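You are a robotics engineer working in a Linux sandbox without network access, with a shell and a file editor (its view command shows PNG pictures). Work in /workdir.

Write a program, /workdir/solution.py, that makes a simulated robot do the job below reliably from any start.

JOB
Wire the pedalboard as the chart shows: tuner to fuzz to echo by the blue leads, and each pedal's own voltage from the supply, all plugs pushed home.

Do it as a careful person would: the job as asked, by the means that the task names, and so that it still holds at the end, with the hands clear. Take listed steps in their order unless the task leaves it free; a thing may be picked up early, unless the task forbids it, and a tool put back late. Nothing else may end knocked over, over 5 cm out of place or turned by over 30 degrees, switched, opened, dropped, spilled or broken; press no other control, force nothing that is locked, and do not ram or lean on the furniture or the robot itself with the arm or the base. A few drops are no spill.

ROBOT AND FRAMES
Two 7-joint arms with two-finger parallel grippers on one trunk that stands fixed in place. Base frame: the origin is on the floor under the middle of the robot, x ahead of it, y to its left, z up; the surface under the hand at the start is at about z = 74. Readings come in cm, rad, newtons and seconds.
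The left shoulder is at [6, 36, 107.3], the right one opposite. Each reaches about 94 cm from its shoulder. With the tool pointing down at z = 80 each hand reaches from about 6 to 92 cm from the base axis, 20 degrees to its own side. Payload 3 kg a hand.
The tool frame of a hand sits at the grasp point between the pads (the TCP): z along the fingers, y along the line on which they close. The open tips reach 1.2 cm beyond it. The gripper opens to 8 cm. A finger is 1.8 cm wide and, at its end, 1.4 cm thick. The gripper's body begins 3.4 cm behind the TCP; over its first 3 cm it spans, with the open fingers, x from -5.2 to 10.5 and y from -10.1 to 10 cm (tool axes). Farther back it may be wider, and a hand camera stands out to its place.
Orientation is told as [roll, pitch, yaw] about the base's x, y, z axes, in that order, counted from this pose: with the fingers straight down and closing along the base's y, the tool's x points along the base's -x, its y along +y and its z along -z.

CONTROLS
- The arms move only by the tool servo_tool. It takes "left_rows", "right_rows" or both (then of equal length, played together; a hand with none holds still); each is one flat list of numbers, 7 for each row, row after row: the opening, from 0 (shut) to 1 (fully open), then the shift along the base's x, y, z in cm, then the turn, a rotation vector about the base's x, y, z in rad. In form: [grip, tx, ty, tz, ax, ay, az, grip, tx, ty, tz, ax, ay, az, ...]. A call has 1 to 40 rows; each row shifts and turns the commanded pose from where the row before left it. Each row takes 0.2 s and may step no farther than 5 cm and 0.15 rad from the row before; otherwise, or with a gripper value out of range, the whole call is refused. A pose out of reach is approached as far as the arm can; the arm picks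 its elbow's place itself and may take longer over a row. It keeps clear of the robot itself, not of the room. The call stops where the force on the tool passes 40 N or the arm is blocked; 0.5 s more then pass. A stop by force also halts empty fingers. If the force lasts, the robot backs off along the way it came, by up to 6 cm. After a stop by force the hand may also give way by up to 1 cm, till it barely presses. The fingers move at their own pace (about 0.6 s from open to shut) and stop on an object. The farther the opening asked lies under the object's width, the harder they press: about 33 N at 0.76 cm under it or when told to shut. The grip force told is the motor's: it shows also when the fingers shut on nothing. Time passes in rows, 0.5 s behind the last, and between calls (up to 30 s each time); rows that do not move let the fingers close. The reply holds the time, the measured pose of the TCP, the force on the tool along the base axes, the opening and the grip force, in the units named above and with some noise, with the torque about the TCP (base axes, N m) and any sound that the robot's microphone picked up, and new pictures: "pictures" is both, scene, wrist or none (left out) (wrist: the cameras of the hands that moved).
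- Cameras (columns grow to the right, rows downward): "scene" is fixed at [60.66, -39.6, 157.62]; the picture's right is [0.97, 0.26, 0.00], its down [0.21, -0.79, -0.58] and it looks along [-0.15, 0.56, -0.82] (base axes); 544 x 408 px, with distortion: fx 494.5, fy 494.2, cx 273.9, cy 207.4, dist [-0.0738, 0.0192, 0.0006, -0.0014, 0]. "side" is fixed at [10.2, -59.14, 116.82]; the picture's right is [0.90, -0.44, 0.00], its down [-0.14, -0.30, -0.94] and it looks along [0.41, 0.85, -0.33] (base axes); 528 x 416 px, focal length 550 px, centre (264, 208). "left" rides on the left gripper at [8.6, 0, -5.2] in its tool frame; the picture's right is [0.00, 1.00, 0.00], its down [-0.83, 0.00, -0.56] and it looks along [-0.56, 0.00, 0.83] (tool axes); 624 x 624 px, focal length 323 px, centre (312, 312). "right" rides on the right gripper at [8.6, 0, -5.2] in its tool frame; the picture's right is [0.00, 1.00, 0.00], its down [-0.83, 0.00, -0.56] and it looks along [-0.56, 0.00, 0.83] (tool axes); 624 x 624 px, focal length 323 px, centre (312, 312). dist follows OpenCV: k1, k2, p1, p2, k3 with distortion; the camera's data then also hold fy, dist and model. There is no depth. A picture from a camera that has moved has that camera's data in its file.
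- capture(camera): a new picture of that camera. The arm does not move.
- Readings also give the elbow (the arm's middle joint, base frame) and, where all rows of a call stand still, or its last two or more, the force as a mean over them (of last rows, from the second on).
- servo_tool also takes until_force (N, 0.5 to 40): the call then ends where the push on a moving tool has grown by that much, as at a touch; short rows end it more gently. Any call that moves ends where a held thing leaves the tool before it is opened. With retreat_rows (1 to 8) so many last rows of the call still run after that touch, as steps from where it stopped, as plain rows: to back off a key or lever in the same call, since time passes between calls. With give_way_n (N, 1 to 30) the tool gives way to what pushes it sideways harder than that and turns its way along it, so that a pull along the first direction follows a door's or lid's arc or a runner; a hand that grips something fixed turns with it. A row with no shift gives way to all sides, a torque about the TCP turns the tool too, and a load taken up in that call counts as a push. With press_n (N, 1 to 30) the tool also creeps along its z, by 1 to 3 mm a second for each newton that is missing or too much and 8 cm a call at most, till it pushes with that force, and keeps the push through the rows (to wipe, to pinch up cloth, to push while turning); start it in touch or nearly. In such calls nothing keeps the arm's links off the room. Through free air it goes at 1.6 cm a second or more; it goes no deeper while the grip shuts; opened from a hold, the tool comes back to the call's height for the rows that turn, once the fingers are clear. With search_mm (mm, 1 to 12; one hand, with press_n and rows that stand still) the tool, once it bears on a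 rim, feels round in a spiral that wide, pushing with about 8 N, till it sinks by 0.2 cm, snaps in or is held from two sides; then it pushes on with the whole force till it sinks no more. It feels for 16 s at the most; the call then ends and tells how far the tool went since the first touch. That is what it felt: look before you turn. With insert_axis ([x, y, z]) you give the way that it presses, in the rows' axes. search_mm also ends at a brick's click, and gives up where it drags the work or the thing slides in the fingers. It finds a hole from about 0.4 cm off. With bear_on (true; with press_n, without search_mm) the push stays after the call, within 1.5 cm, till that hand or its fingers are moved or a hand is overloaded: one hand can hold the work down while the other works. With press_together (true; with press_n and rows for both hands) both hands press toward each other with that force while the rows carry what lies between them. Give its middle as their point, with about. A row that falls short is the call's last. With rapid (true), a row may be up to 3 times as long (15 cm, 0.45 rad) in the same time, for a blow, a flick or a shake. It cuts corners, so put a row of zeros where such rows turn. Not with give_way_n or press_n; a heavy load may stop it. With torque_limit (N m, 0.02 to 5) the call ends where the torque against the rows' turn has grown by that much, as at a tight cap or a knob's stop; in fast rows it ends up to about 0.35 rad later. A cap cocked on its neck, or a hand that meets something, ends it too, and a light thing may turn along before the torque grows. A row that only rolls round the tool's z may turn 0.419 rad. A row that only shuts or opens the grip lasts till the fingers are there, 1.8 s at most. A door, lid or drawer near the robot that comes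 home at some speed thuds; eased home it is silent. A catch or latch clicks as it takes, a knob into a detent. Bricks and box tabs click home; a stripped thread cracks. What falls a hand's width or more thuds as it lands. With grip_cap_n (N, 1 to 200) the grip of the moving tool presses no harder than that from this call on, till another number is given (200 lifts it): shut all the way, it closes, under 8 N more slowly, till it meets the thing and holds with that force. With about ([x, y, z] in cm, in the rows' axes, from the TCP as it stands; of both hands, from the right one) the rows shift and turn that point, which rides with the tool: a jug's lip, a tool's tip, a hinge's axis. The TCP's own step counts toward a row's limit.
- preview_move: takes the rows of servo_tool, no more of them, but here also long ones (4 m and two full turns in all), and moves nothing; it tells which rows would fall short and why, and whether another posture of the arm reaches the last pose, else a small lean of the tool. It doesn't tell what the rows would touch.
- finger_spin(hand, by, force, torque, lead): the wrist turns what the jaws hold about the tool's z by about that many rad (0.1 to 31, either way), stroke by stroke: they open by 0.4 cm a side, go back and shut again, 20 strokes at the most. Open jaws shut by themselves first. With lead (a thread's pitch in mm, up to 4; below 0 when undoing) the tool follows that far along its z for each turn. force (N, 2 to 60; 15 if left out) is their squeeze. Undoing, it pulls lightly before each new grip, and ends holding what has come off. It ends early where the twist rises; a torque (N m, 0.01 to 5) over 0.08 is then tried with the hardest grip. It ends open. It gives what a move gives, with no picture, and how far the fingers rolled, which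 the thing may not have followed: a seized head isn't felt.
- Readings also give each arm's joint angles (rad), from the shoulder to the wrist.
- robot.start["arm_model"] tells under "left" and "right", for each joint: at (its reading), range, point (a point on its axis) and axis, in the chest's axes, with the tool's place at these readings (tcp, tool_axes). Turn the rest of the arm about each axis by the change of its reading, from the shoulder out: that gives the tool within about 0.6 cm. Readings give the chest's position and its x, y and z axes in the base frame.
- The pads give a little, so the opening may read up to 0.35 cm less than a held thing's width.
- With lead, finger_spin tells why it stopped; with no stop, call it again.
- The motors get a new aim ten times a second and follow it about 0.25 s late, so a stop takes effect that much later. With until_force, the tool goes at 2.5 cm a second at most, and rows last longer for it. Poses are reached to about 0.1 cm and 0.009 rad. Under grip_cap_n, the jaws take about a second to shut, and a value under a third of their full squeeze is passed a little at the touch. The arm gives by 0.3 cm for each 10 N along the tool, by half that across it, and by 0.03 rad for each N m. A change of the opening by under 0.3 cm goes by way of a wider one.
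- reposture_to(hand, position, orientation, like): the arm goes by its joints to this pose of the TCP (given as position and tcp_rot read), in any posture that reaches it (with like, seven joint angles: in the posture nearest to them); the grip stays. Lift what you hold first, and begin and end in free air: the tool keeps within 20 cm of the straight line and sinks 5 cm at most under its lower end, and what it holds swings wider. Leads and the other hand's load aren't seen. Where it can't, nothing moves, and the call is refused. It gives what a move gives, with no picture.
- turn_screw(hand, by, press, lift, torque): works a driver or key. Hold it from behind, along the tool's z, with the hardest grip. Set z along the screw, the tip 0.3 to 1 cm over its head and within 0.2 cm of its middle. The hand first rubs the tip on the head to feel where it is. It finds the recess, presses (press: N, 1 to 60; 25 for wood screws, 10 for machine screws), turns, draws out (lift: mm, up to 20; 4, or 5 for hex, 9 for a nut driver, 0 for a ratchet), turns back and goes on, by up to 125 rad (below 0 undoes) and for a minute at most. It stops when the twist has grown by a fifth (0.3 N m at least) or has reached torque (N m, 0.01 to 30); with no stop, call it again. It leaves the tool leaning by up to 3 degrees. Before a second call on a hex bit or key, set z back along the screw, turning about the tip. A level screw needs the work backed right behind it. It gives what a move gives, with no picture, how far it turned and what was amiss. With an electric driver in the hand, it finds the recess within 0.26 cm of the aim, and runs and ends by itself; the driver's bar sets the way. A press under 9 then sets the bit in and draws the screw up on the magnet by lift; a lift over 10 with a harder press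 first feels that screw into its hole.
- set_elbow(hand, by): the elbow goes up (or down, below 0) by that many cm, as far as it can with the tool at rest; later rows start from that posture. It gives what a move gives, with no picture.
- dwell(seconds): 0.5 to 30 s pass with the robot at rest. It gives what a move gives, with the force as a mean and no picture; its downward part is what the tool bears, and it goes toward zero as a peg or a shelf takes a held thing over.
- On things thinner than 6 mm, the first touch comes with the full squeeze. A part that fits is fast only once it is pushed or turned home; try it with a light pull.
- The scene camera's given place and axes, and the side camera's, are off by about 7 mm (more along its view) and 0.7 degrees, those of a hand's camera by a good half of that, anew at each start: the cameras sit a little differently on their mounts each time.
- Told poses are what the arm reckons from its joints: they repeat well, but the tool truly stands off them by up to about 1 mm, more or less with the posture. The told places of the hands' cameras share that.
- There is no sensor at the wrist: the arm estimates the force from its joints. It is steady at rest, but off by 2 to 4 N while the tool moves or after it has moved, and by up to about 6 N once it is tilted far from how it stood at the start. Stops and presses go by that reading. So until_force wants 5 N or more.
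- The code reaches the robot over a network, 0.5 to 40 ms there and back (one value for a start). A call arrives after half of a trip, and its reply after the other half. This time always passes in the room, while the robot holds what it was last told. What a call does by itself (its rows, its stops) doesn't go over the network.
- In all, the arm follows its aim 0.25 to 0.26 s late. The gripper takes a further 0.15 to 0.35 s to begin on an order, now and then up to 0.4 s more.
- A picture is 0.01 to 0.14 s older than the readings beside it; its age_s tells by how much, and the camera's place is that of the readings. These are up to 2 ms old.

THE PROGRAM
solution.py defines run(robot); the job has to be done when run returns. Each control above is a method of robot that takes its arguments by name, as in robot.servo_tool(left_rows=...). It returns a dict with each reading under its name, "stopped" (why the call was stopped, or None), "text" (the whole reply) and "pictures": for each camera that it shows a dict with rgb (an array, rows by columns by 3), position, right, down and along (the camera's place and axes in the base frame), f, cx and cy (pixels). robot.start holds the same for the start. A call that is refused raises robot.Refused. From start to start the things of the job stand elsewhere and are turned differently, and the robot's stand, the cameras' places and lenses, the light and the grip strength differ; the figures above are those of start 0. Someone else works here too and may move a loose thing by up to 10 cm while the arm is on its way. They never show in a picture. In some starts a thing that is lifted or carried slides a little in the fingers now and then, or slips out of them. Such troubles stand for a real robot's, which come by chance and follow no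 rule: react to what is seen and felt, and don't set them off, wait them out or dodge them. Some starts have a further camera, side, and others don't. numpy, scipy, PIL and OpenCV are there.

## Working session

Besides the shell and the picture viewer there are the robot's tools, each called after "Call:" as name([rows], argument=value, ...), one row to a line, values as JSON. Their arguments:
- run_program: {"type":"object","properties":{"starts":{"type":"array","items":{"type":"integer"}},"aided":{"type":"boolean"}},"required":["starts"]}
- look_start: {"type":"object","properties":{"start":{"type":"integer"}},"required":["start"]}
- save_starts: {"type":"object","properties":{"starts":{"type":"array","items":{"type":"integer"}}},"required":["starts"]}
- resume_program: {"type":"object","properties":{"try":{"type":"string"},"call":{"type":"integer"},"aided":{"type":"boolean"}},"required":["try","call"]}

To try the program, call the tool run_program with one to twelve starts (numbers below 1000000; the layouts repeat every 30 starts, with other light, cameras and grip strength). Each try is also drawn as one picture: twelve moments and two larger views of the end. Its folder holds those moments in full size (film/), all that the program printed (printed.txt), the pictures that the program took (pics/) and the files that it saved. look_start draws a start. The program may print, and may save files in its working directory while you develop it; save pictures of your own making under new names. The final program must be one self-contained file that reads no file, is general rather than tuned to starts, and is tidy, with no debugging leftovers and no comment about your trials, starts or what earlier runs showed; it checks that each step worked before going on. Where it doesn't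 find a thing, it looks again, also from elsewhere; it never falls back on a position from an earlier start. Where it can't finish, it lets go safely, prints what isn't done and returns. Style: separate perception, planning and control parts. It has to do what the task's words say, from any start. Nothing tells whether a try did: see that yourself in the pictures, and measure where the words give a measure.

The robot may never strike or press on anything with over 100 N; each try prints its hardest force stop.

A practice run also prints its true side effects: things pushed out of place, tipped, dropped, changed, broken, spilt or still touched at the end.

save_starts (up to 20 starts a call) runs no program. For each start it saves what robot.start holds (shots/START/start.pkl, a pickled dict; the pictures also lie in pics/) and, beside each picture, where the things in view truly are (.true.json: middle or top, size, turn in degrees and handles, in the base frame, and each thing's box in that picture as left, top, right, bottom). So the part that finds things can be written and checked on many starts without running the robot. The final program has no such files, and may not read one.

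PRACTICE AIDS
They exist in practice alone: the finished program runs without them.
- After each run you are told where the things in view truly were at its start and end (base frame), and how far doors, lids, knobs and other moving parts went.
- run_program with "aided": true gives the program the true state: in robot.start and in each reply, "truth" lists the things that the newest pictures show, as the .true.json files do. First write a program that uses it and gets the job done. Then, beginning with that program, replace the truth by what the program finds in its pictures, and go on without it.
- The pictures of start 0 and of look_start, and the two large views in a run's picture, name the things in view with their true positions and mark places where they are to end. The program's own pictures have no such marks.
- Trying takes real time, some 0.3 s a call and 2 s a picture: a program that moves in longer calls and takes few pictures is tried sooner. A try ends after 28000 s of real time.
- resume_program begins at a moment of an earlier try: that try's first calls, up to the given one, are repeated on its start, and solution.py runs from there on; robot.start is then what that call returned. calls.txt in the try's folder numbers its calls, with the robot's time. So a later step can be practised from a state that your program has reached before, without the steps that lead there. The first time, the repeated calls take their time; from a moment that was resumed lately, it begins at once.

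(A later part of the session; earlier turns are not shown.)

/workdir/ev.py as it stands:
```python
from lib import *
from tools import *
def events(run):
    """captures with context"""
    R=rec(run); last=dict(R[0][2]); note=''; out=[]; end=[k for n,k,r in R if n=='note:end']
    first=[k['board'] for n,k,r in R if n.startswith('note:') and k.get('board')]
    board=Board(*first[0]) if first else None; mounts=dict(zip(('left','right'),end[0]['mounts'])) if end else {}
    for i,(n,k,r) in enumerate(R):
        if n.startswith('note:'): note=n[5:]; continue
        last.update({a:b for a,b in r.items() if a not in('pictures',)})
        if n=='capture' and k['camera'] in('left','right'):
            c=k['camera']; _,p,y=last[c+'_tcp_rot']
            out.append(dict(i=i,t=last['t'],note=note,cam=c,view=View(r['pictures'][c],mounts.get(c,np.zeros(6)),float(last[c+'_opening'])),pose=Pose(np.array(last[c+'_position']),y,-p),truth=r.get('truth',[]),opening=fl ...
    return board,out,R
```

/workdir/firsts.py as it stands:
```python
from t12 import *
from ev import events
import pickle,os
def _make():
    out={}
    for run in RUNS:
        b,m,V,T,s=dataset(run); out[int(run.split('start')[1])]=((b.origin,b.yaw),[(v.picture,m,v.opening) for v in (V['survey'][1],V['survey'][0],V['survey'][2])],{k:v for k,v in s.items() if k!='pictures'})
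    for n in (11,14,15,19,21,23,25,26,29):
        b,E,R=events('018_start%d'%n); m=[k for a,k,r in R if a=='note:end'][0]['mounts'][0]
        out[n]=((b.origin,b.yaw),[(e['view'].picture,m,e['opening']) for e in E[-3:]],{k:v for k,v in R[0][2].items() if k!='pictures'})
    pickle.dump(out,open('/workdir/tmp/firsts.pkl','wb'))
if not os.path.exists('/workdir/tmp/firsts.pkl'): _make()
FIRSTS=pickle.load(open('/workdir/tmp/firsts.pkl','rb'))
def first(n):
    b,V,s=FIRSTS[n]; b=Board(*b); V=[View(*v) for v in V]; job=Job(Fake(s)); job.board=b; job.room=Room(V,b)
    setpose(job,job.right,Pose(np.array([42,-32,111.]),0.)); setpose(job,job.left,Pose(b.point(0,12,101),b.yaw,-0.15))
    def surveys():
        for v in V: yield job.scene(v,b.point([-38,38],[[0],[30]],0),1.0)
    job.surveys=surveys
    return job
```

```bash
cd /workdir && cat src/f_grasp.py src/f_moves.py src/g_arm.py
```

```text
# ======================================================================================
# Planning: room for the hand, and grasps
# ======================================================================================

FAIR_GRASP = 3.2               # the highest cost of a grasp that is worth trying
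LEEWAY = 1.5                   # so much more is taken where there is no other way
TALL_TOP = TABLE + 11.0
WALL_ROOM = 6.5                # the hand may reach so far past the table's left edge
LOOP_LENGTH = 17.5             # the cord of a finished wire reaches so far out
CORD_MARGIN = 0.8              # the fingers keep so far from where a plugged cord should run
SLANTS = np.radians([0, -10, 10, -20, 20, -30, 30, -40, 40, -50, 50])
CORD_SLANTS = np.radians([0, -20, 20])


def box_points(xs, ys, z):
    return np.array(list(product(xs, ys, [z])))


HAND_UNDERSIDE = np.concatenate([
    box_points([-2.1, 0.0, 2.1], np.linspace(-10.1, 10.1, 15), -3.45),
    box_points([-5.2, -3.7], [-1.6, 1.6], -4.5),
    box_points([4.0, 6.5, 8.5, 10.5], [-2.6, 0.0, 2.6], -3.3)])


def finger_points(inner, outer, count=7):
    """Places on the ends of both fingers, in the tool's axes, between these distances from the TCP."""
    across = np.linspace(inner, outer, count)
    return box_points(np.linspace(-0.5, 0.5, count) * FINGER_WIDTH, np.r_[-across, across], FINGER_REACH)


def outside_loop(wire, side, out):
    """How far these places lie outside the loop that a wire's cord makes; below zero inside it."""
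    left, right = wire
    half = np.interp(out, [6.0, 15.0, LOOP_LENGTH], [(left.side - right.side) / 2, 3.0, 1.0])
    beside = abs(side - (left.side + right.side) / 2) - half
    return np.where(out > LOOP_LENGTH, np.hypot(np.maximum(beside, 0), out - LOOP_LENGTH),
                    np.maximum(beside, out - LOOP_LENGTH))


def cord_cost(room):
    """The cost of coming so near a plugged cord. A finger on it levers its plug out; one under it drags the board."""
    return np.where(room < CORD_MARGIN, np.inf, np.interp(room, [CORD_MARGIN, 2.0], [1.2, 0.0]))


def pinch_cost(gap):
    """The cost of shutting the fingers with another lead so near the space between them."""
    return np.interp(gap, [-0.05, 0.25], [3.0, 0.0])


def plug_cost(gap):
    """The cost of coming so near another loose plug."""
    return np.interp(gap, [-0.3, 0.1, 0.4], [4.0, 0.7, 0.0])


@dataclass(frozen=True, eq=False)
class Scene:
    """What is known of the table at one moment."""
    board: Board
    room: Room
    ground: Ground
    plugs: list
    filled: frozenset
    lead: Lead = None     # the loose lead in work
    others: tuple = ()    # the loose leads that are to be left alone

    @property
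    def wires(self):
        """The finished wires."""
        return frozenset(wire for wire in CHART if self.filled.issuperset(wire))

    def plugs_of(self, kind):
        return [plug for plug in self.plugs if plug.kind is kind]

    def sure_plugs(self):
        return ([plug for plug in self.plugs if plug.quality > LIKELY_PLUG + 0.05]
                + [plug for lead in (self.lead, *self.others) if lead for plug in lead.plugs])

    def clearance(self, pose, opening):
        """How far the hand stays from the board, the plugs in it, the wall and other things."""
        fingers = finger_points(opening / 2, opening / 2 + FINGER_THICKNESS, 3)
        points = pose.position + np.r_[HAND_UNDERSIDE, fingers] @ pose.axes.T
        side, out = self.board.local(points)
        boxes = [(0.0, 21.3, 0.2, PEDAL_TOP), (0.0, 21.0, -2.2, KNOB_TOP), (0.0, BOARD_HALF_WIDTH, 0.7, PEDAL_BOTTOM)]
        boxes += [(socket.side, socket.kind.radius, socket.kind.seated - socket.kind.boot,
                   SOCKET_HEIGHT + socket.kind.radius - 0.3) for socket in self.filled]
        gaps = [np.maximum.reduce([abs(side - middle) - half, out - front, -BOARD_DEPTH - out, points[:, 2] - top])
                for middle, half, front, top in boxes]
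        gaps += [np.maximum(self.room.to_tall(points) - 0.3, points[:, 2] - TALL_TOP),
                 self.room.left + WALL_ROOM - points[:, 1]]
        return np.min(gaps)

    def cord_room(self, points):
        """How far all of these places stay from where the plugged cords should run."""
        side, out = self.board.local(points)
        legs = [np.hypot(side - socket.side, np.maximum(out - 11.0, 0)) for socket in self.filled.difference(*self.wires)]
        return np.min([abs(outside_loop(wire, side, out)) for wire in self.wires] + legs, initial=np.inf)

    def can_drag(self, grasp, shift):
        """Whether the hand can make this shift low over the table."""
        way = (replace(grasp, pose=grasp.pose.shifted(share * shift)) for share in (1.0, 0.75, 0.5, 0.25))
        return all(self.room.to_edge(step.pose.position) > 1.0 and self.clearance(step.pose, step.opening) > 0.3
                   and self.cord_room(step.footprint(3)[0]) > CORD_MARGIN for step in way)

    def clutter(self, points):
        """How surely something lies on the table at these places."""
        return self.ground.grid.at(self.ground.solid, points)

    def raised_cords(self, points, own):
        """The cost of the cords that are seen to slope over these places, from plugged plugs to the table."""
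        side, out = self.board.local(points)
        near = np.any([abs(side - socket.side) < 1.5 + 0.3 * out for socket in self.filled], 0) & (out < 15.0)
        if not near.any():
            return 0.0
        rise = np.interp(out, [5.0, 15.0], [3.3, 0.0]) * [[0.75], [1.1]]
        seen = self.ground.view.cast(points * [1, 1, 0] + (Ground.LEVEL + rise)[..., None] * UP, Ground.LEVEL)
        cords = self.clutter(seen) * (own.gap(seen) > 0.2 if own else 1)
        return (near * cords.max(0) * np.interp(out, [9.0, 14.0], [16.0, 4.0])).mean()


@dataclass(frozen=True, eq=False)
class Grasp:
    pose: Pose
    opening: float
    width: float          # of what the fingers shut on
    cost: float
    retreat: float = 0.0  # how far the hand draws back before it lifts

    def widened(self, left, right):
        return replace(self, pose=self.pose.shifted((left - right) / 2 * self.pose.axes[:, 1]),
                       opening=self.opening + left + right, cost=self.cost + 1.2 * (0.65 - min(left, right)))

    def footprint(self, count=7):
        """Places under the open fingers, and places between them."""
        inner = self.opening / 2
        return [self.pose.position + finger_points(*span, count) @ self.pose.axes.T
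                for span in ((inner, inner + FINGER_THICKNESS), (0.0, inner))]


def stances(scene, place, direction, radius, slants=SLANTS):
    """How the hand fits over a round thing that runs along `direction`, with the fingers just touching it.

    Fingers at a slant turn the thing as they shut.
    """
    for slant in slants:
        opening = FINGER_WIDTH * np.tan(abs(slant)) + 2 * radius / np.cos(slant)
        for tilt in (0.0, 0.14, 0.26):
            height = TABLE + 0.08 + FINGER_REACH * np.cos(tilt) + FINGER_WIDTH / 2 * np.sin(tilt)
            pose = Pose(place, wrap(direction + slant), tilt).at_height(height)
            pose = pose.shifted(-(height - TABLE - radius) * np.tan(tilt) * heading(pose.yaw))
            clearance = scene.clearance(pose, opening + 1.3)
            if clearance >= 0.35 and abs(pose.yaw) < 2.9:
                yield Grasp(pose, opening, 2 * radius, 1.3 * slant ** 2 + 2.5 * tilt + 0.6 * max(1.2 - clearance, 0))
                break


def best_first(grasps):
    return sorted((grasp for grasp in grasps if grasp.cost < np.inf), key=lambda grasp: grasp.cost)


def grasps_at(scene, place, direction, radius, own=None, slants=SLANTS):
    """Ways to take a round thing, each weighed by what else is seen under and between the fingers."""
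    neighbours = [plug for plug in scene.sure_plugs() if plug.gap(place) < 6.0 and not (own and own.overlaps(plug))]

    def weighed(grasp):
        under, between = grasp.footprint()
        pinch = sum(pinch_cost(other.gap(between).min()) for other in scene.others if other.gap(place) < 4.0)
        between = between[abs((between - place) @ heading(direction + np.pi / 2)) > radius + 0.25]
        both = np.r_[under, between]
        return replace(grasp, cost=grasp.cost + pinch + np.interp(radius, [0.3, 0.5, 0.7], [12.0, 7.0, 3.2])
                       * scene.clutter(under).mean() + 4.5 * scene.clutter(between).mean()
                       + cord_cost(scene.cord_room(both)) + scene.raised_cords(both, own)
                       + plug_cost(min([plug.gap(both).min() for plug in neighbours], default=1.0)))

    spares = (0.65, 0.65), (0.3, 0.3), (0.1, 0.65), (0.65, 0.1)
    return [grasp for stance in stances(scene, place, direction, radius, slants)
            for grasp in best_first(weighed(stance.widened(*spare)) for spare in spares)[:1]]


def with_retreat(scene, plug, grasp):
    """The grasp with the retreat that draws the plug's tip out from under the board or a plugged cord."""
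    ahead, kind = heading(grasp.pose.yaw), plug.kind
    front = grasp.pose.position + np.linspace(0.0, kind.tip - kind.hold, 8)[:, None] * ahead
    for retreat in np.arange(0.0, 4.1, 1.0):
        moved = replace(grasp, pose=grasp.pose.shifted(-retreat * ahead), opening=grasp.width)
        if scene.cord_room(moved.footprint(3)[0]) < CORD_MARGIN or scene.clearance(moved.pose, grasp.width) < 0.3:
            break
        side, out = scene.board.local(front[-1] - retreat * ahead)
        if scene.cord_room(front - retreat * ahead) > 1.2 and (out > 1.2 or abs(side) > BOARD_HALF_WIDTH + 0.5):
            return replace(grasp, retreat=retreat, cost=grasp.cost + 0.25 * retreat)
    return replace(grasp, cost=np.inf)


def plug_grasps(scene, plug):
    """Ways to take a plug by its body with its tip ahead, the best first."""
    kind = plug.kind
    return best_first(with_retreat(scene, plug, replace(grasp, cost=grasp.cost + 0.5 * abs(shift) + max(shift, 0)))
                      for shift in ((0.0, -0.6, 0.35) if kind is PATCH else (0.0, -0.3))
                      for grasp in grasps_at(scene, plug.point(kind.hold + shift), plug.yaw, kind.radius, plug))


def cord_places(scene, lead, within):
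    """Where a lead's cord is seen on the table, no farther than this from its middle: (place, direction, distance)."""
    for k in range(3, len(lead.cord) - 3, 2):
        place, step = np.r_[lead.cord[k], TABLE], lead.cord[k + 1] - lead.cord[k - 1]
        off_middle = CORD_STEP * abs(k - len(lead.cord) / 2)
        if (off_middle < within and scene.room.to_edge(place) > 0.5
                and scene.ground.grid.at(scene.ground.cord(lead.kind), place) > 0.6):
            yield place, np.arctan2(step[1], step[0]), off_middle


def bend_places(scene, lead):
    """Where a lead can be lifted by the bend of its cord: (place, direction, cost)."""
    return [(place, direction + turn, 0.1 * off_middle) for turn in (0.0, np.pi) if lead.whole
            for place, direction, off_middle in cord_places(scene, lead, 4.0)]


def bend_grasps(scene, lead):
    """Ways to take a lead by the bend of its cord, the best first."""
    return best_first(replace(grasp, cost=grasp.cost + cost) for place, direction, cost in bend_places(scene, lead)
                      for grasp in grasps_at(scene, place, direction, lead.kind.cord_radius, slants=CORD_SLANTS))


def socket_grasp(plug, tilt):
    """The way to take a plug that sticks in a socket."""
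    kind = plug.kind
    pose = Pose(plug.point(kind.hold) + (FINGER_REACH - kind.radius) * UP, plug.yaw, tilt)
    return Grasp(pose, 2 * kind.radius + 0.9, 2 * kind.radius, 3.0 * tilt)
# ======================================================================================
# Planning: the moves
# ======================================================================================

FREE_HEIGHT = TABLE + 13.0     # of the TCP: the hand passes over everything on the table
CARRY_HEIGHT = TABLE + 9.0
SHED_HEIGHT = TABLE + 22.0     # of the TCP: the loop of a finished wire cannot stay on a finger
HANG_HEIGHT = TABLE + 39.0     # of the TCP: a lead hangs clear of the table
DRAG_HEIGHT = 1.5              # the fingers pass so high over the table when they drag a lead
RAKE_LENGTH = 9.0
LAID_OUT = 9.0                 # the plugs of a lead that is laid down lie so far from the board
BEND_RADIUS, LEG_LENGTH = 2.6, 12.4
SPLAY = 0.058                  # the loose plug of a begun wire lies turned by so much for each cm of width


def ready_pose(board, socket, tilt):
    """In front of a socket, where the hand's camera sees both it and the held plug."""
    return Pose(board.point(socket.side, 12.5, TABLE + 6.3), board.yaw, tilt)


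def watch_pose(board, socket):
    """Above a socket, where the hand's camera sees the plug in it."""
    return Pose(board.point(socket.side, 3.5, FREE_HEIGHT), board.yaw, 0.25)


def way_in(board, socket, hold):
    """The hand's poses: above the place before the socket, lined up before it, and home."""
    home = hold.pose_for(seated_plug(board, socket))
    lined_up = home.shifted(-(socket.kind.tip - socket.kind.seated + 0.9) * heading(board.yaw))
    return lined_up.shifted(2.0 * UP), lined_up, home


def finger_room(board, pose):
    """How far the fingers stay from the pedals' face."""
    return board.local(pose.position)[1] - FINGER_WIDTH / 2 - FINGER_REACH * np.sin(pose.tilt)


def laid_lead(board, kind, side):
    """A lead as it will lie when it has been laid down: a U with its plugs toward the board."""
    start = LAID_OUT - kind.boot
    leg, arc = np.arange(start, start + LEG_LENGTH, CORD_STEP), np.linspace(0, np.pi, 14)
    cord = board.point(side + BEND_RADIUS * np.r_[1 + 0 * leg, np.cos(arc), -1 + 0 * leg],
                       np.r_[leg, start + LEG_LENGTH + BEND_RADIUS * np.sin(arc), leg[::-1]], 0.0)
    plugs = (Plug(kind, board.point(side + way * BEND_RADIUS, LAID_OUT, TABLE), board.yaw) for way in (1, -1))
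    return Lead(tuple(plugs), cord[:, :2])


@dataclass(frozen=True, eq=False)
class Landing:
    """Lift a lead till it hangs, turn it to face the board and let it down. A leaning hand reaches farther."""
    side: float                     # where the lead hangs
    out: float = LAID_OUT + 1.0     # where the hand may let go of it
    low_out: float = LAID_OUT + 1.0  # where the hand is when it has come down
    aside: float = 0.0              # how far the hand goes to the left as it comes down
    bow: float = 0.0                # how far its way down bows outward
    turn: float = 0.0               # of the hand, from facing the board
    lean: float = 0.0

    @classmethod
    def by_plug(cls, fall, side, bend):
        """The cord keeps its bend, so the lower plug comes to lie on that side; the hand makes room for it."""
        return cls(side, low_out=fall.hand_out, aside=-bend * (2 * BEND_RADIUS + 1.2 - fall.drift), bow=fall.bow)

    @classmethod
    def by_cord(cls, board, lead, pose, side):
        """The landing that lays a lead down at `side`, when the hand holds its cord at `pose`.

        Held off the middle of its bend, the lead spreads toward its shorter leg.
        """
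        apex, turn = lead.apex, wrap(pose.yaw - lead.apex.yaw)
        ahead = (pose.position - apex.position) @ heading(apex.yaw)
        out = LAID_OUT - lead.kind.boot + LEG_LENGTH + BEND_RADIUS - ahead
        return cls(side - 2.3 * np.sin(2 * turn), out, out - 2.0, turn=turn)

    def route(self, board, start):
        """The poses on the way up, and those on the way down."""
        behind, touch_out, length = (np.interp(self.out, [10.0, 25.0], ends)
                                     for ends in ([8.0, -5.0], [13.5, 9.0], [33.0, 21.0]))
        height = min(TABLE + length + 12.0, HANG_HEIGHT) + 3.0 * self.lean

        def hanging(side, out, yaw):
            place = board.point(side, out, height) + (behind - 5.0 * self.lean) * heading(yaw - self.turn)
            return Pose(place, yaw, max(start.tilt, self.lean))

        raised, end = start.at_height(CARRY_HEIGHT), self.end(board, start.tilt)
        lifted = hanging(np.clip(board.local(start.position)[0], -8.0, 8.0), 14.5, start.yaw)
        over = hanging(self.side, touch_out, end.yaw)
        touch = over.at_height(TABLE + length)
        return ((raised, raised.toward(lifted, 0.75).at_height(TABLE + 22.0), lifted),
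                (over, touch, touch.toward(end, 0.5).shifted(-self.bow * heading(board.yaw)), end))

    def end(self, board, tilt):
        return Pose(board.point(self.side + self.aside, self.low_out, TABLE + 7.0), board.yaw + self.turn, tilt)

    def laid(self, board, tilt):
        """Where to let go of the lead."""
        return Pose(board.point(self.side + self.aside, self.out, TABLE + FINGER_REACH + 0.3 + tilt),
                    board.yaw + self.turn, tilt)


@dataclass(frozen=True, eq=False)
class Carry:
    """Take `plug` to `socket`, with its lead let down at `landing` first.

    Without a socket, lay the lead down there; without a plug, it is held by its cord.
    """
    plug: Plug
    socket: Socket
    landing: Landing = None

    def route(self, board, start):
        """The poses on the way up, and those on the way down."""
        if self.landing:
            return self.landing.route(board, start)
        return (start.at_height(FREE_HEIGHT),), (ready_pose(board, self.socket, start.tilt).at_height(FREE_HEIGHT),)

    def poses(self, board, pose):
        """Every pose on the way, from above the grasp at `pose` on."""
        up, down = self.route(board, pose)
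        if self.socket is None:
            return pose.at_height(FREE_HEIGHT), pose, *up, *down, self.landing.laid(board, pose.tilt)
        home = way_in(board, self.socket, Hold.of(self.plug, pose))[-1]
        return pose.at_height(FREE_HEIGHT), pose, *up, *down, ready_pose(board, self.socket, pose.tilt), home


@dataclass(frozen=True, eq=False)
class Slide:
    """Push a plug into its socket, draw it out, or drag a lead over the table."""
    shift: np.ndarray

    def poses(self, _, pose):
        return pose.at_height(FREE_HEIGHT), pose, pose.shifted(self.shift)
# ======================================================================================
# Control: one arm
# ======================================================================================

class Arm:
    """Moves one hand. Both arms share `readings`, the robot's newest reply, and the `sounds` heard lately."""
    ROW_TIME, MOST_ROWS = 0.2, 40
    PARKS = {"left": (38.0, 32.0), "right": (34.0, -42.0)}

    def __init__(self, robot, side, readings, sounds):
        self.robot, self.side, self.readings, self.sounds = robot, side, readings, sounds
        self.kinematics = Kinematics(readings["arm_model"][side], np.array(readings["chest position"]),
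                                     readings["chest axes"])
        self.asked_opening = FULL_OPENING
        self.mount, self.calibrated = np.zeros(6), False

    def read(self, name):
        return np.array(self.readings[f"{self.side}_{name}"], float)

    @property
    def pose(self):
        _, pitch, yaw = self.read("tcp_rot")
        return Pose(self.read("position"), yaw, -pitch)

    @property
    def opening(self):
        return float(self.read("opening"))

    def note(self, reply):
        self.readings.update(reply)
        self.sounds.update(sound for sound in ("snap", "pop") if sound in str(reply.get("heard", "")))

    def look(self):
        self.note(self.robot.capture(camera=self.side))
        return View(self.readings["pictures"][self.side], self.mount, self.opening)

    def send(self, steps, **options):
        """Run rows of shift and turn; returns why they were stopped, or None."""
        rows = [float(value) for step in steps for value in (self.asked_opening / FULL_OPENING, *step)]
        self.note(self.robot.servo_tool(**{f"{self.side}_rows": rows}, **options))
        return self.readings["stopped"]

    def try_move(self, *poses, speed=22.0, turn_rate=0.7, eased=False, **options):
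        """Go through these poses; returns why the arm was stopped, or None."""
        start, steps = self.pose, []
        position = start.position
        axes = Rotation.from_euler("xyz", self.read("tcp_rot")).as_matrix() * [-1, 1, -1]
        for end in poses:
            for pose in glide(start, end, speed * self.ROW_TIME, turn_rate * self.ROW_TIME, eased):
                steps.append([*(pose.position - position), *Rotation.from_matrix(pose.axes @ axes.T).as_rotvec()])
                position, axes = pose.position, pose.axes
            start = end
        for first in range(0, len(steps), self.MOST_ROWS):
            if self.send(steps[first:first + self.MOST_ROWS], **options):
                break
        return self.readings["stopped"]

    def move(self, *poses, within=1.0, **options):
        stopped = self.try_move(*poses, **options)
        if stopped or np.linalg.norm(self.pose.position - poses[-1].position) > within:
            raise Trouble(f"the {self.side} hand did not get there: {stopped or 'out of reach'}")

    def set_opening(self, opening):
        self.asked_opening = opening
        self.send([[0.0] * 6])

    def posture_for(self, poses):
        return self.kinematics.posture_for(self.read("joint angles"), self.pose, poses)

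    def reaches(self, *poses):
        return self.posture_for(poses) is not None

    def prepare(self, *poses):
        """In free air, swing the elbow to where it suits all of these poses."""
        joints = self.posture_for(poses)
        if joints is None:
            raise Trouble(f"the {self.side} arm has no posture for this move")
        if abs(joints - self.read("joint angles")).max() > 0.01:
            self.reposture(self.read("position"), self.read("tcp_rot"), joints)

    def reposture(self, position, orientation, joints):
        self.note(self.robot.reposture_to(hand=self.side, position=position.tolist(),
                                          orientation=orientation.tolist(), like=joints.tolist()))

    def travel(self, pose):
        """Go to a pose through free air. An arm that has wound itself up first goes back to its resting posture."""
        if not self.reaches(pose):
            self.try_move(self.pose.at_height(TABLE + 32.0))
            self.reposture(np.array([42.0, 16.0 * self.kinematics.outward, TABLE + 37.0]), STILL, self.kinematics.rest)
        self.prepare(pose)
        self.move(pose)

    def park(self):
        """Go up and aside, out of the other arm's way."""
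        self.asked_opening = FULL_OPENING
        self.travel(Pose(np.array([*self.PARKS[self.side], TABLE + 37.0]), 0.0))
```

```bash
cd /workdir && cat src/e_kinematics.py; cat dev.py devkit.py build.py; cat rp.py tr.py tmp/q4.py tmp/lay2.py tmp/q2.py
```

```text
# ======================================================================================
# Planning: the arm's posture
# ======================================================================================

def glide(start, end, step, turn, eased=False):
    """Poses from `start` to `end`, at most `step` and `turn` apart."""
    count = max(np.linalg.norm(end.position - start.position) / step,
                np.hypot(end.yaw - start.yaw, end.tilt - start.tilt) / turn)
    count = max(1, int(np.ceil(count * (1.5 if eased else 1))))
    shares = np.arange(1, count + 1) / count
    return [start.toward(end, share) for share in (shares ** 2 * (3 - 2 * shares) if eased else shares)]


class Kinematics:
    """Foresees an arm's postures, to keep its joints in range and its elbow from swinging wide."""
    ELBOW_OUT = {1: 2.0, -1: 12.0}     # beyond the left shoulder, where a wall may be close, and beyond the right
    LONGEST = 70.5        # from shoulder to wrist

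    def __init__(self, model, chest, chest_axes):
        frame = np.array(chest_axes).T
        self.rest, self.limits = np.array(model["at"]), np.array(model["range"])
        self.axes = np.array(model["axis"]) @ frame.T
        self.axes /= np.linalg.norm(self.axes, axis=1, keepdims=True)
        self.points = np.array(model["point"]) @ frame.T + chest
        self.tcp = frame @ model["tcp"] + chest
        self.tool = frame @ np.array(model["tool_axes"]).T
        self.shoulder = self.points[1] * [1, 1, 0] + chest[2] * UP
        self.wrist = (self.points[4] - self.tcp) @ self.tool
        self.outward = np.sign(self.shoulder[1])

    def forward(self, joints):
        """The TCP, the tool's axes, the Jacobian and a point on each joint's axis."""
        rotation, shift, axes, points = np.eye(3), np.zeros(3), [], []
        turns = Rotation.from_rotvec(self.axes * (joints - self.rest)[:, None]).as_matrix()
        for axis, point, turn in zip(self.axes, self.points, turns):
            axes.append(rotation @ axis)
            points.append(rotation @ point + shift)
            shift, rotation = shift + rotation @ (point - turn @ point), rotation @ turn
        tcp, axes, points = rotation @ self.tcp + shift, np.array(axes), np.array(points)
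        return tcp, rotation @ self.tool, np.r_[np.cross(axes, tcp - points).T, axes.T], points

    def settle(self, joints, pose):
        """The nearest joint angles for a nearby pose."""
        for _ in range(5):
            tcp, axes, jacobian, _ = self.forward(joints)
            error = np.r_[pose.position - tcp, Rotation.from_matrix(pose.axes @ axes.T).as_rotvec()]
            step = np.linalg.lstsq(jacobian, error, rcond=None)[0]
            joints = joints + step
            if abs(step).max() < 0.04:
                break
        return joints

    def too_far(self, pose):
        """Whether the wrist, which stands off the tool's axis, is out of reach whichever way it stands."""
        shoulder = (self.shoulder - pose.position) @ pose.axes
        return np.hypot(np.hypot(*shoulder[:2]) - np.hypot(*self.wrist[:2]), shoulder[2] - self.wrist[2]) > self.LONGEST

    def follows(self, joints, start, poses):
        """Whether the arm gets through these poses from this posture."""
        for end in poses:
            for pose in glide(start, end, 8.0, 0.4):
                joints = self.settle(joints, pose)
                tcp, _, _, points = self.forward(joints)
                if ((joints < self.limits[:, 0] + 0.04).any() or (joints > self.limits[:, 1] - 0.04).any()
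                        or np.linalg.norm(tcp - pose.position) > 0.3
                        or np.linalg.norm(points[4] - self.shoulder) > self.LONGEST
                        or (points[3, 1] - self.shoulder[1]) * self.outward > self.ELBOW_OUT[self.outward]):
                    return False
            start = end
        return True

    def swung(self, joints, pose, sense):
        """The posture with the elbow a little farther in (sense 1) or out (-1)."""
        idle = 0.25 * np.linalg.svd(self.forward(joints)[2])[2][-1]
        return min((self.settle(joints + way * idle, pose) for way in (1, -1)),
                   key=lambda option: sense * self.outward * self.forward(option)[3][3, 1])

    def posture_for(self, joints, start, poses):
        """The posture at `start`, as near the present one as may be, that gets through the poses."""
        if any(self.too_far(pose) for pose in poses):
            return None
        if self.follows(joints, start, poses):
            return joints
        options = {1: joints, -1: joints}
        for _, sense in product(range(6), (1, -1)):
            options[sense] = self.swung(options[sense], start, sense)
            if self.follows(options[sense], start, poses):
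                return options[sense]
        return None
MOST_TROUBLES=8
class _Enough(BaseException): pass
def run(robot):
    import builtins
    robot=Recorder(robot); job=Job(robot); t0=_time.time(); n=[0]
    def log(*a):
        text=' '.join(map(str,a)); robot.note(text,filled=[s.name for s in job.filled],board=job.board and (job.board.origin,job.board.yaw))
        if text.startswith('  push True'): return
        for x,y in (('Taking a ',''),(' plug to ','>'),(' with the ',' '),(' hand.',''),('a better place','LAY'),('the force on the tool changed by as much as was asked','touch')): text=text.replace(x,y)
        builtins.print('%.0f'%job.readings['t'],text[:110],flush=True)
        n[0]+=text.startswith(('Trouble','Laying','Unplug'))+0.5*('LAY' in text)
        if n[0]>MOST_TROUBLES: raise _Enough()
    globals()['print']=log
    try: job.run()
    except _Enough: pass
    finally:
        job.robot.note('end',board=(job.board.origin,job.board.yaw),mounts=(job.left.mount,job.right.mount))
        builtins.print('real %.0f cpu %.0f'%(_time.time()-t0,_time.process_time()),{k:int(v) for k,v in robot.real.items()},len(job.filled))
# dev only: records every reply for replay
import pickle as _pickle, time as _time
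class Recorder:
    def __init__(self, robot):
        self._r=robot; self.real={}; self.start=robot.start; self.Refused=robot.Refused
        self._f=open('rec.pkl','wb'); _pickle.dump(('start',{},dict(robot.start)),self._f); self._f.flush()
    def note(self,name,**k):
        _pickle.dump(('note:'+name,k,None),self._f); self._f.flush()
    def __getattr__(self,name):
        def call(**k):
            t=_time.time()
            try: r=getattr(self._r,name)(**k)
            except self._r.Refused as e:
                _pickle.dump((name,k,{'refused':str(e)}),self._f); self._f.flush(); raise
            self.real[name]=self.real.get(name,0)+_time.time()-t; r=dict(r,real=_time.time()-t)
            _pickle.dump((name,k,dict(r)),self._f); self._f.flush(); return r
        return call
import sys,glob
parts=[open(f).read().strip('\n') for f in sorted(glob.glob('/workdir/src/*.py'))]
text='\n\n\n'.join(parts)+'\n'
open('/workdir/lib.py','w').write(text)
if len(sys.argv)>1 and sys.argv[1]!='final':
    text+='\n\n'+open('/workdir/devkit.py').read()+'\n\n'+open('/workdir/'+sys.argv[1]).read()
if len(sys.argv)>1: open('/workdir/solution.py','w').write(text)
from ev import *
np.set_printoptions(legacy='1.25',precision=2,suppress=True,linewidth=200)
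class Fake:
    Refused=KeyError
    def __init__(s,st): s.start=st
_cache={}
def state(run,t):
    """a Job as it stood at the capture nearest t, and that capture"""
    if run not in _cache:
        b,E,R=events(run); _cache[run]=(b,E,R,Room([e['view'] for e in E[:3]],b))
    b,E,R,room=_cache[run]; e=min(E,key=lambda e:abs(e['t']-t))
    job=Job(Fake(R[0][2])); job.board=b; job.room=room; target=None
    for n,k,r in R[1:e['i']+1]:
        if n.startswith('note:Taking') and 'better' not in n: target=[s for s in SOCKETS.values() if ' to '+s.name+' with' in n][0]
        if n.startswith('note:Laying'): target=[s for s in SOCKETS.values() if ' in '+s.name+' again' in n][0]; job.filled=[s for s in job.filled if s is not target]
        if n.startswith('note:  push True'): job.filled+=[target]*(target not in job.filled)
        if n.startswith('note:') and 'filled' in k and not n.startswith(('note:  push True','note:Laying')): job.filled=[SOCKETS[x] for x in k["filled"]]
        if r: job.readings.update({a:v for a,v in r.items() if a!='pictures'})
    job.target=target
    return job,e
def survey_scene(job,e): return job.scene(e['view'],job.board.point([-38,38],[[0],[30]],0),1.0)
def near_scene(job,e): return job.scene(e['view'],e['pose'].position-5*heading(e['pose'].yaw),9.0,least=0.5)
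def say(b,p): return '%s s%.1f d%.1f y%.2f q%.2f'%(p.kind.name,*b.local(p.middle),wrap(p.yaw-b.yaw),p.quality)
def sayg(b,g): return 'y%.2f t%.2f o%.1f c%.1f'%(wrap(g.pose.yaw-b.yaw),g.pose.tilt,g.opening,g.cost)
if __name__=='__main__':
    import sys
    for arg in sys.argv[1:]:
        run,ts=arg.split(':')
        for t in ts.split(','):
            job,e=state(run,float(t)); b=job.board
            sc=survey_scene(job,e) if e['pose'].position[2]>95 else near_scene(job,e)
            print(run,t,[s.name for s in job.filled])
            for p in sc.plugs: print('  ',say(b,p),[sayg(b,g) for g in plug_grasps(sc,p)[:3]])
import sys
from ev import *
# tr.py run lo hi : trace of calls in board coordinates
np.set_printoptions(legacy='1.25',precision=2,suppress=True,linewidth=200)
b,E,R=events(sys.argv[1]); lo,hi=map(float,sys.argv[2:4]); t=0; c='left'
for n,k,r in R[1:]:
    if n.startswith('note:'):
        if lo<=t<=hi: print('   #',n[5:100])
        continue
    t=r.get('t',t)
    if not lo<=t<=hi: continue
    if n=='capture': print('%.1f look'%t); continue
    if 'refused' in r: print('refused',r); continue
    c='right' if 'right_rows' in k or k.get('hand')=='right' else 'left'
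    p=np.array(r[c+'_position']); rot=r[c+'_tcp_rot']; F=np.array(r[c+'_force']); 
    print('%.1f'%t,n[:5],c[0],'s%.1f d%.2f z%.2f yaw%.2f tilt%.2f'%(*b.local(p),p[2],rot[2]-b.yaw,-rot[1]),'op%.2f g%.0f'%(r[c+'_opening'],r[c+'_finger_force']),'F',np.round([F@heading(b.yaw),F@heading(b.yaw+1.5708),F[2]]).astype(int),
      {a[:6]:v for a,v in k.items() if a in('until_force','search_mm')} or '',(r['stopped'] or '')[:70],'SNAP' if 'snap' in r['text'] else '',[l for l in r['text'].split('\n') if 'heard' in l and 'snap' not in l] or '')
import sys; sys.path.insert(0,'/workdir')
from t13 import *
from rp import _cache
for a in sys.argv[1:]:
    run,t=a.split(':'); t=float(t)
    job,e=state(run,t); b=job.board
    es=[x for x in _cache[run][1] if e['t']<=x['t']<e['t']+6 and x['pose'].position[2]>100]
    job.surveys=lambda:(survey_scene(job,x) for x in es)
    leads=job.sight_leads(); o=Outlook(next(iter(leads.values())),leads,job.memory)
    print(a,len(es),[s.name for s in job.filled])
    for l in leads:
        c=job.choose(o.moves(l)); d=job.choose(o.drags(l,0.0)) if not c else None; r=job.choose(o.rakes(l)) if not c else None
        print('  ',[say(b,p) for p in l.plugs],'fl%.1f'%l.flaws,'waits',o.waits(l),'trapped',o.trapped(l),*[x and tell(b,x.grasp,x.move) for x in(c,d,r)],sep=' | ')
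        if not c: print('      ',[[sayg(b,g) for g in plug_grasps(leads[l],p)[:3]] for p in l.plugs])
import sys; sys.path.insert(0,'/workdir')
from ev import *
ims=[]
for run in sys.argv[1:]:
    b,E,R=events(run); last=-9
    for e in E:
        if e['pose'].position[2]>100 and abs(b.local(e['pose'].position)[0])<4 and e['t']-last>9:
            last=e['t']
            S,O=np.meshgrid(np.arange(36,-38,-0.125),np.arange(-4,28,0.125))
            im=e['view'].sample(e['view'].rgb,b.point(S,O,74.6))
            im=np.uint8(255*(im/255)**0.8)
            for s in range(-30,31,10):
                for d in (0,10,20): cv2.circle(im,(int((36-s)*8),int((d+4)*8)),2,(255,255,255),-1)
            cv2.putText(im,run[4:]+' t%.0f'%e['t'],(5,20),0,0.7,(255,255,0),2); ims.append(im)
sheet(ims,4,'tmp/a.png',0.85)
import sys; sys.path.insert(0,'/workdir')
from t13 import *
for a in sys.argv[1:]:
    run,t=a.split(':')
    job,e=state(run,float(t)); sc=survey_scene(job,e); b=job.board
    print(a,[say(b,p) for p in sc.plugs])
    for l in job.loose_leads(sc):
        print('  ',[say(b,p) for p in l.plugs],'%.1f %.2f'%(l.flaws,l.doubt),np.round(b.local(np.r_[l.cord[16],0]),1))
```

```bash
cd /workdir && cat runs/035_start60/printed.txt | head -40; python tr.py 035_start60 20 140 | head -70; cat t13.py
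```

```text
19 blue>LAY left
64 blue>echo in left
100   hold [-2.47 -0.16  0.57  0.    0.53]
115 blue>fuzz out left
129   hold [-1.13 -0.12  0.59  0.01  0.49]
148 Dragging a black lead into the open left
177 black>supply 9 V left
237 black>fuzz 9 V left
240 Trouble: the plug is not where it was seen
246 black>fuzz 9 V left
276 blue>LAY left
328 black>supply 18 V right
367 Trouble: the lead is caught or has slipped out
381 Trouble: it found no way there; nothing moved
381 Trouble: it found no way there; nothing moved
381 Trouble: it found no way there; nothing moved
381 Trouble: it found no way there; nothing moved
381 Trouble: it found no way there; nothing moved
381 Trouble: it found no way there; nothing moved
real 887 cpu 52 {'servo_tool': 699, 'capture': 75, 'reposture_to': 12, 'dwell': 31} 4
29.2 repos l s0.1 d11.97 z101.04 yaw0.00 tilt-0.16 op8.00 g0 F [ 1 -1  0]    
32.4 servo l s16.1 d17.57 z86.96 yaw1.73 tilt0.00 op3.09 g0 F [ 0 -2  1]    
32.4 look
34.2 servo l s11.6 d16.87 z80.05 yaw1.37 tilt-0.00 op3.30 g0 F [2 0 1]    
37.8 servo l s11.6 d16.68 z75.34 yaw1.38 tilt-0.00 op3.30 g0 F [ 0 -1  1] {'until_': 8.0}   
38.9 servo l s11.6 d16.68 z75.34 yaw1.38 tilt-0.00 op1.26 g41 F [ 1 -1  1]    
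43.0 servo l s15.9 d13.04 z112.96 yaw1.38 tilt-0.00 op1.26 g41 F [ 0  0 -1]    
47.2 servo l s16.8 d5.47 z112.90 yaw0.00 tilt0.01 op1.26 g40 F [ 0  0 -2]    
51.7 dwell l s16.9 d5.48 z112.90 yaw0.00 tilt0.01 op1.26 g41 F [ 0  0 -2]    
55.6 servo l s15.4 d11.08 z80.95 yaw0.00 tilt-0.00 op1.26 g42 F [ 0 -1  0]    
56.5 servo l s15.2 d10.01 z79.06 yaw-0.01 tilt-0.00 op1.26 g41 F [0 0 0]    
59.3 servo l s15.3 d10.07 z75.72 yaw0.00 tilt-0.00 op1.26 g41 F [0 0 0] {'until_': 7.0}   
60.4 servo l s15.3 d10.07 z75.71 yaw0.00 tilt-0.00 op2.14 g0 F [0 0 1]    
62.3 servo l s15.4 d10.08 z87.00 yaw0.00 tilt-0.00 op2.14 g0 F [ 0 -1 -1]    
63.8 servo l s-0.0 d11.96 z100.98 yaw0.00 tilt-0.15 op8.00 g0 F [ 1  0 -1]    
63.8 look
   # Taking a blue plug to echo in with the left hand.
75.5 servo l s-27.7 d9.91 z87.01 yaw-1.89 tilt-0.00 op3.25 g0 F [ 1 -1  1]    
75.5 look
78.6 servo l s-21.9 d8.75 z80.00 yaw-0.50 tilt-0.00 op5.67 g0 F [ 1 -1  1]    
82.0 servo l s-21.8 d8.82 z75.38 yaw-0.50 tilt0.00 op5.67 g0 F [ 1 -1  1] {'until_': 8.0}   
83.1 servo l s-21.8 d8.81 z75.40 yaw-0.50 tilt0.00 op1.26 g41 F [ 1 -1  1]    
87.5 servo l s-11.8 d7.44 z112.98 yaw-0.50 tilt0.00 op1.26 g41 F [0 0 0]    
89.5 servo l s-6.3 d5.46 z112.98 yaw-0.01 tilt0.01 op1.26 g41 F [ 1 -2 -1]    
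94.0 dwell l s-6.3 d5.47 z112.97 yaw-0.01 tilt0.01 op1.26 g42 F [ 0 -1 -1]    
97.9 servo l s-7.9 d11.08 z80.93 yaw0.00 tilt0.00 op1.26 g41 F [ 0 -1 -1]    
99.0 servo l s-12.0 d12.50 z80.33 yaw0.00 tilt0.00 op1.26 g41 F [ 0  0 -1]    
99.0 look
100.4 servo l s-12.0 d12.52 z79.38 yaw0.00 tilt0.00 op1.26 g41 F [ 0 -1  0]    
100.4 look
   #   hold [-2.47 -0.16  0.57  0.    0.53]
102.9 servo l s-11.8 d7.06 z78.57 yaw-0.01 tilt0.00 op1.26 g41 F [ 0 -1  1]    
106.9 servo l s-11.8 d3.13 z78.47 yaw0.00 tilt-0.01 op1.26 g41 F [ 0 -1 -1] {'until_': 19.0} stopped in row 17 (left hand): the force on the tool changed by as muc SNAP 
   #   push True 0.11 -2.12
108.0 servo l s-11.9 d3.10 z78.57 yaw-0.00 tilt0.00 op2.16 g0 F [ 0 -2  0]    
109.5 servo l s-11.8 d3.15 z86.95 yaw0.00 tilt-0.00 op2.16 g0 F [ 0 -1  0]    
113.8 servo l s-11.8 d3.15 z96.10 yaw0.00 tilt0.00 op7.96 g0 F [0 0 0] {'until_': 7.0}   
115.2 servo l s0.0 d11.97 z101.03 yaw-0.00 tilt-0.15 op7.96 g0 F [ 1  0 -1]    
115.2 look
   # Taking a blue plug to fuzz out with the left hand.
117.7 servo l s0.4 d7.85 z87.00 yaw0.32 tilt-0.00 op2.71 g0 F [0 0 0]    
117.7 look
119.4 servo l s-1.2 d12.43 z79.96 yaw-0.03 tilt-0.00 op3.40 g0 F [-1 -1  0]    
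122.8 servo l s-1.2 d12.38 z75.37 yaw-0.02 tilt0.00 op3.40 g0 F [0 0 2] {'until_': 8.0}   
123.9 servo l s-1.2 d12.38 z75.37 yaw-0.02 tilt0.00 op1.26 g41 F [ 0 -1  2]    
125.4 servo l s-1.1 d12.46 z86.98 yaw-0.02 tilt-0.00 op1.26 g41 F [ 1 -1 -1]    
126.3 servo l s3.1 d12.44 z87.04 yaw-0.00 tilt-0.00 op1.26 g41 F [ 1 -1 -1]    
127.7 servo l s3.2 d12.52 z80.25 yaw0.00 tilt0.01 op1.26 g41 F [ 1 -1  0]    
127.7 look
129.0 servo l s3.2 d12.51 z79.45 yaw0.00 tilt0.01 op1.26 g41 F [ 0 -1  0]    
129.0 look
   #   hold [-1.13 -0.12  0.59  0.01  0.49]
131.5 servo l s3.3 d5.75 z78.53 yaw-0.00 tilt0.01 op1.26 g41 F [ 1 -1  1]    
135.5 servo l s3.4 d1.69 z78.46 yaw-0.00 tilt-0.00 op1.26 g41 F [ 1 -1 -3] {'until_': 19.0} stopped in row 17 (left hand): the force on the tool changed by as muc SNAP 
   #   push True 0.01 -0.77
136.7 servo l s3.4 d1.65 z78.52 yaw-0.00 tilt-0.00 op2.16 g0 F [0 0 0]    
138.2 servo l s3.3 d1.68 z87.01 yaw-0.00 tilt-0.00 op2.16 g0 F [1 0 0]    
from firsts import *
from rp import say,sayg,state,survey_scene
import time
from multiprocessing import Pool
def tell(b,g,p):
    at='%.0f,%.0f '%b.local(g.pose.position)+'c%.1f'%g.cost
    if isinstance(p,Slide): return 'DRAG %s y%.1f by %.0f,%.0f'%(at,wrap(g.pose.yaw-b.yaw),*b.local(b.origin+p.shift))
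    return '%s %s>%s land %.0f%s'%(p.plug.kind.name if p.plug else 'CORD%.1f'%g.width,at,p.socket.name if p.socket else 'LAY',p.landing.side,' lean' if p.landing.lean else '')
def seq(o,b,wired,leads,lays,shown=None):
    txt=[]
    while leads:
        opts=[]
        for lead in leads:
            others=leads-{lead}; wires=[w for w in CHART if w not in wired and w[0].kind is lead.kind]; lift=o.lift_cost(lead,wired,others)
            takes={p:o.take_cost(lead,p,wired,others) for p in lead.plugs+((None,) if lead in o.leads else ())}
            for plug,spot in takes.items():
                at='(%.0f,%.0f)'%b.local(plug.middle) if plug else '(U%.0f,%.0f)'%b.local(lead.apex.position)
                for w in wires:
                    rest=o.remainder(wired|{w},others,lays)
                    if plug:
                        for la,side in o.landings(w,lead.bend(plug),wired,others)[:1]:
                            opts.append((lift+spot+la+rest+MISREAD_COST*lead.doubt,'%s%+d%s[%.1f %.1f %.1f]'%('BCDA'[CHART.index(w)],lead.bend(plug),at,spot,lift,la),wired|{w},others,lays))
                    if lead in o.leads: opts.append((lift+spot+LAY_COST+RETRY_COST+rest,'%s??%s[%.1f %.1f]'%('BCDA'[CHART.index(w)],at,spot,lift),wired|{w},others,lays))
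                if wires and lays and lead in o.leads:
                    for laid,side in o.slots.items():
                        if laid.kind is lead.kind and o.lay_cost(laid,wired,others)<LAY_COST+1:
                            opts.append((lift+spot+o.lay_cost(laid,wired,others)+o.remainder(wired,others|{laid},lays-1),'lay%s>%.0f[%.1f %.1f]'%(at,side,spot,lift),wired,others|{laid},lays-1))
        if not opts: break
        _,t,wired,leads,lays=min(opts,key=lambda x:x[0]); txt.append(t)
    return ' '.join(txt)
def plan(job,leads):
    sc=next(iter(leads.values()))
    b=job.board; t=time.time()
    try: lead,c=job.decide(leads)
    except Trouble as e: return 'TROUBLE %s'%e
    t2=time.time(); o=Outlook(sc,leads,job.memory); sides=sorted(set(o.slots.values()))
    out='%s L%.0f R%.0f %s %.0fs | '%(''.join(l.kind.name[2]+str(len(l.plugs))+'?'*int(l.doubt>0.15) for l in leads),sides[-1],sides[0],c and '%s %.1f %s'%(c.arm.side[0],c.cost,tell(b,c.grasp,c.move)),t2-t)
    if not c: return out+'UNWIRE '+wire_over(lead,sc,job.filled)[0].name
    others=o.leads-{lead}
    if isinstance(c.move,Slide): return out
    if c.move.socket: return out+seq(o,b,sc.wires|{w for w in CHART if c.move.socket in w},others,2)
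    side=c.move.landing.side-c.move.landing.aside
    return out+seq(o,b,sc.wires,others|{min((l for l in o.slots if l.kind is lead.kind),key=lambda l:abs(o.slots[l]-side))},1)
def one(a):
    if ':' in a:
        run,t=a.split(':'); job,e=state(run,float(t)); sc=survey_scene(job,e); job.surveys=lambda:[sc]; return a+' '+plan(job,job.sight_leads())
    job=first(int(a)); return a+' '+plan(job,job.sight_leads())
if __name__=='__main__':
    with Pool(2) as p:
        for line in p.imap(one,sys.argv[1:] or [str(n) for n in sorted(FIRSTS)]): print(line,flush=True)
```

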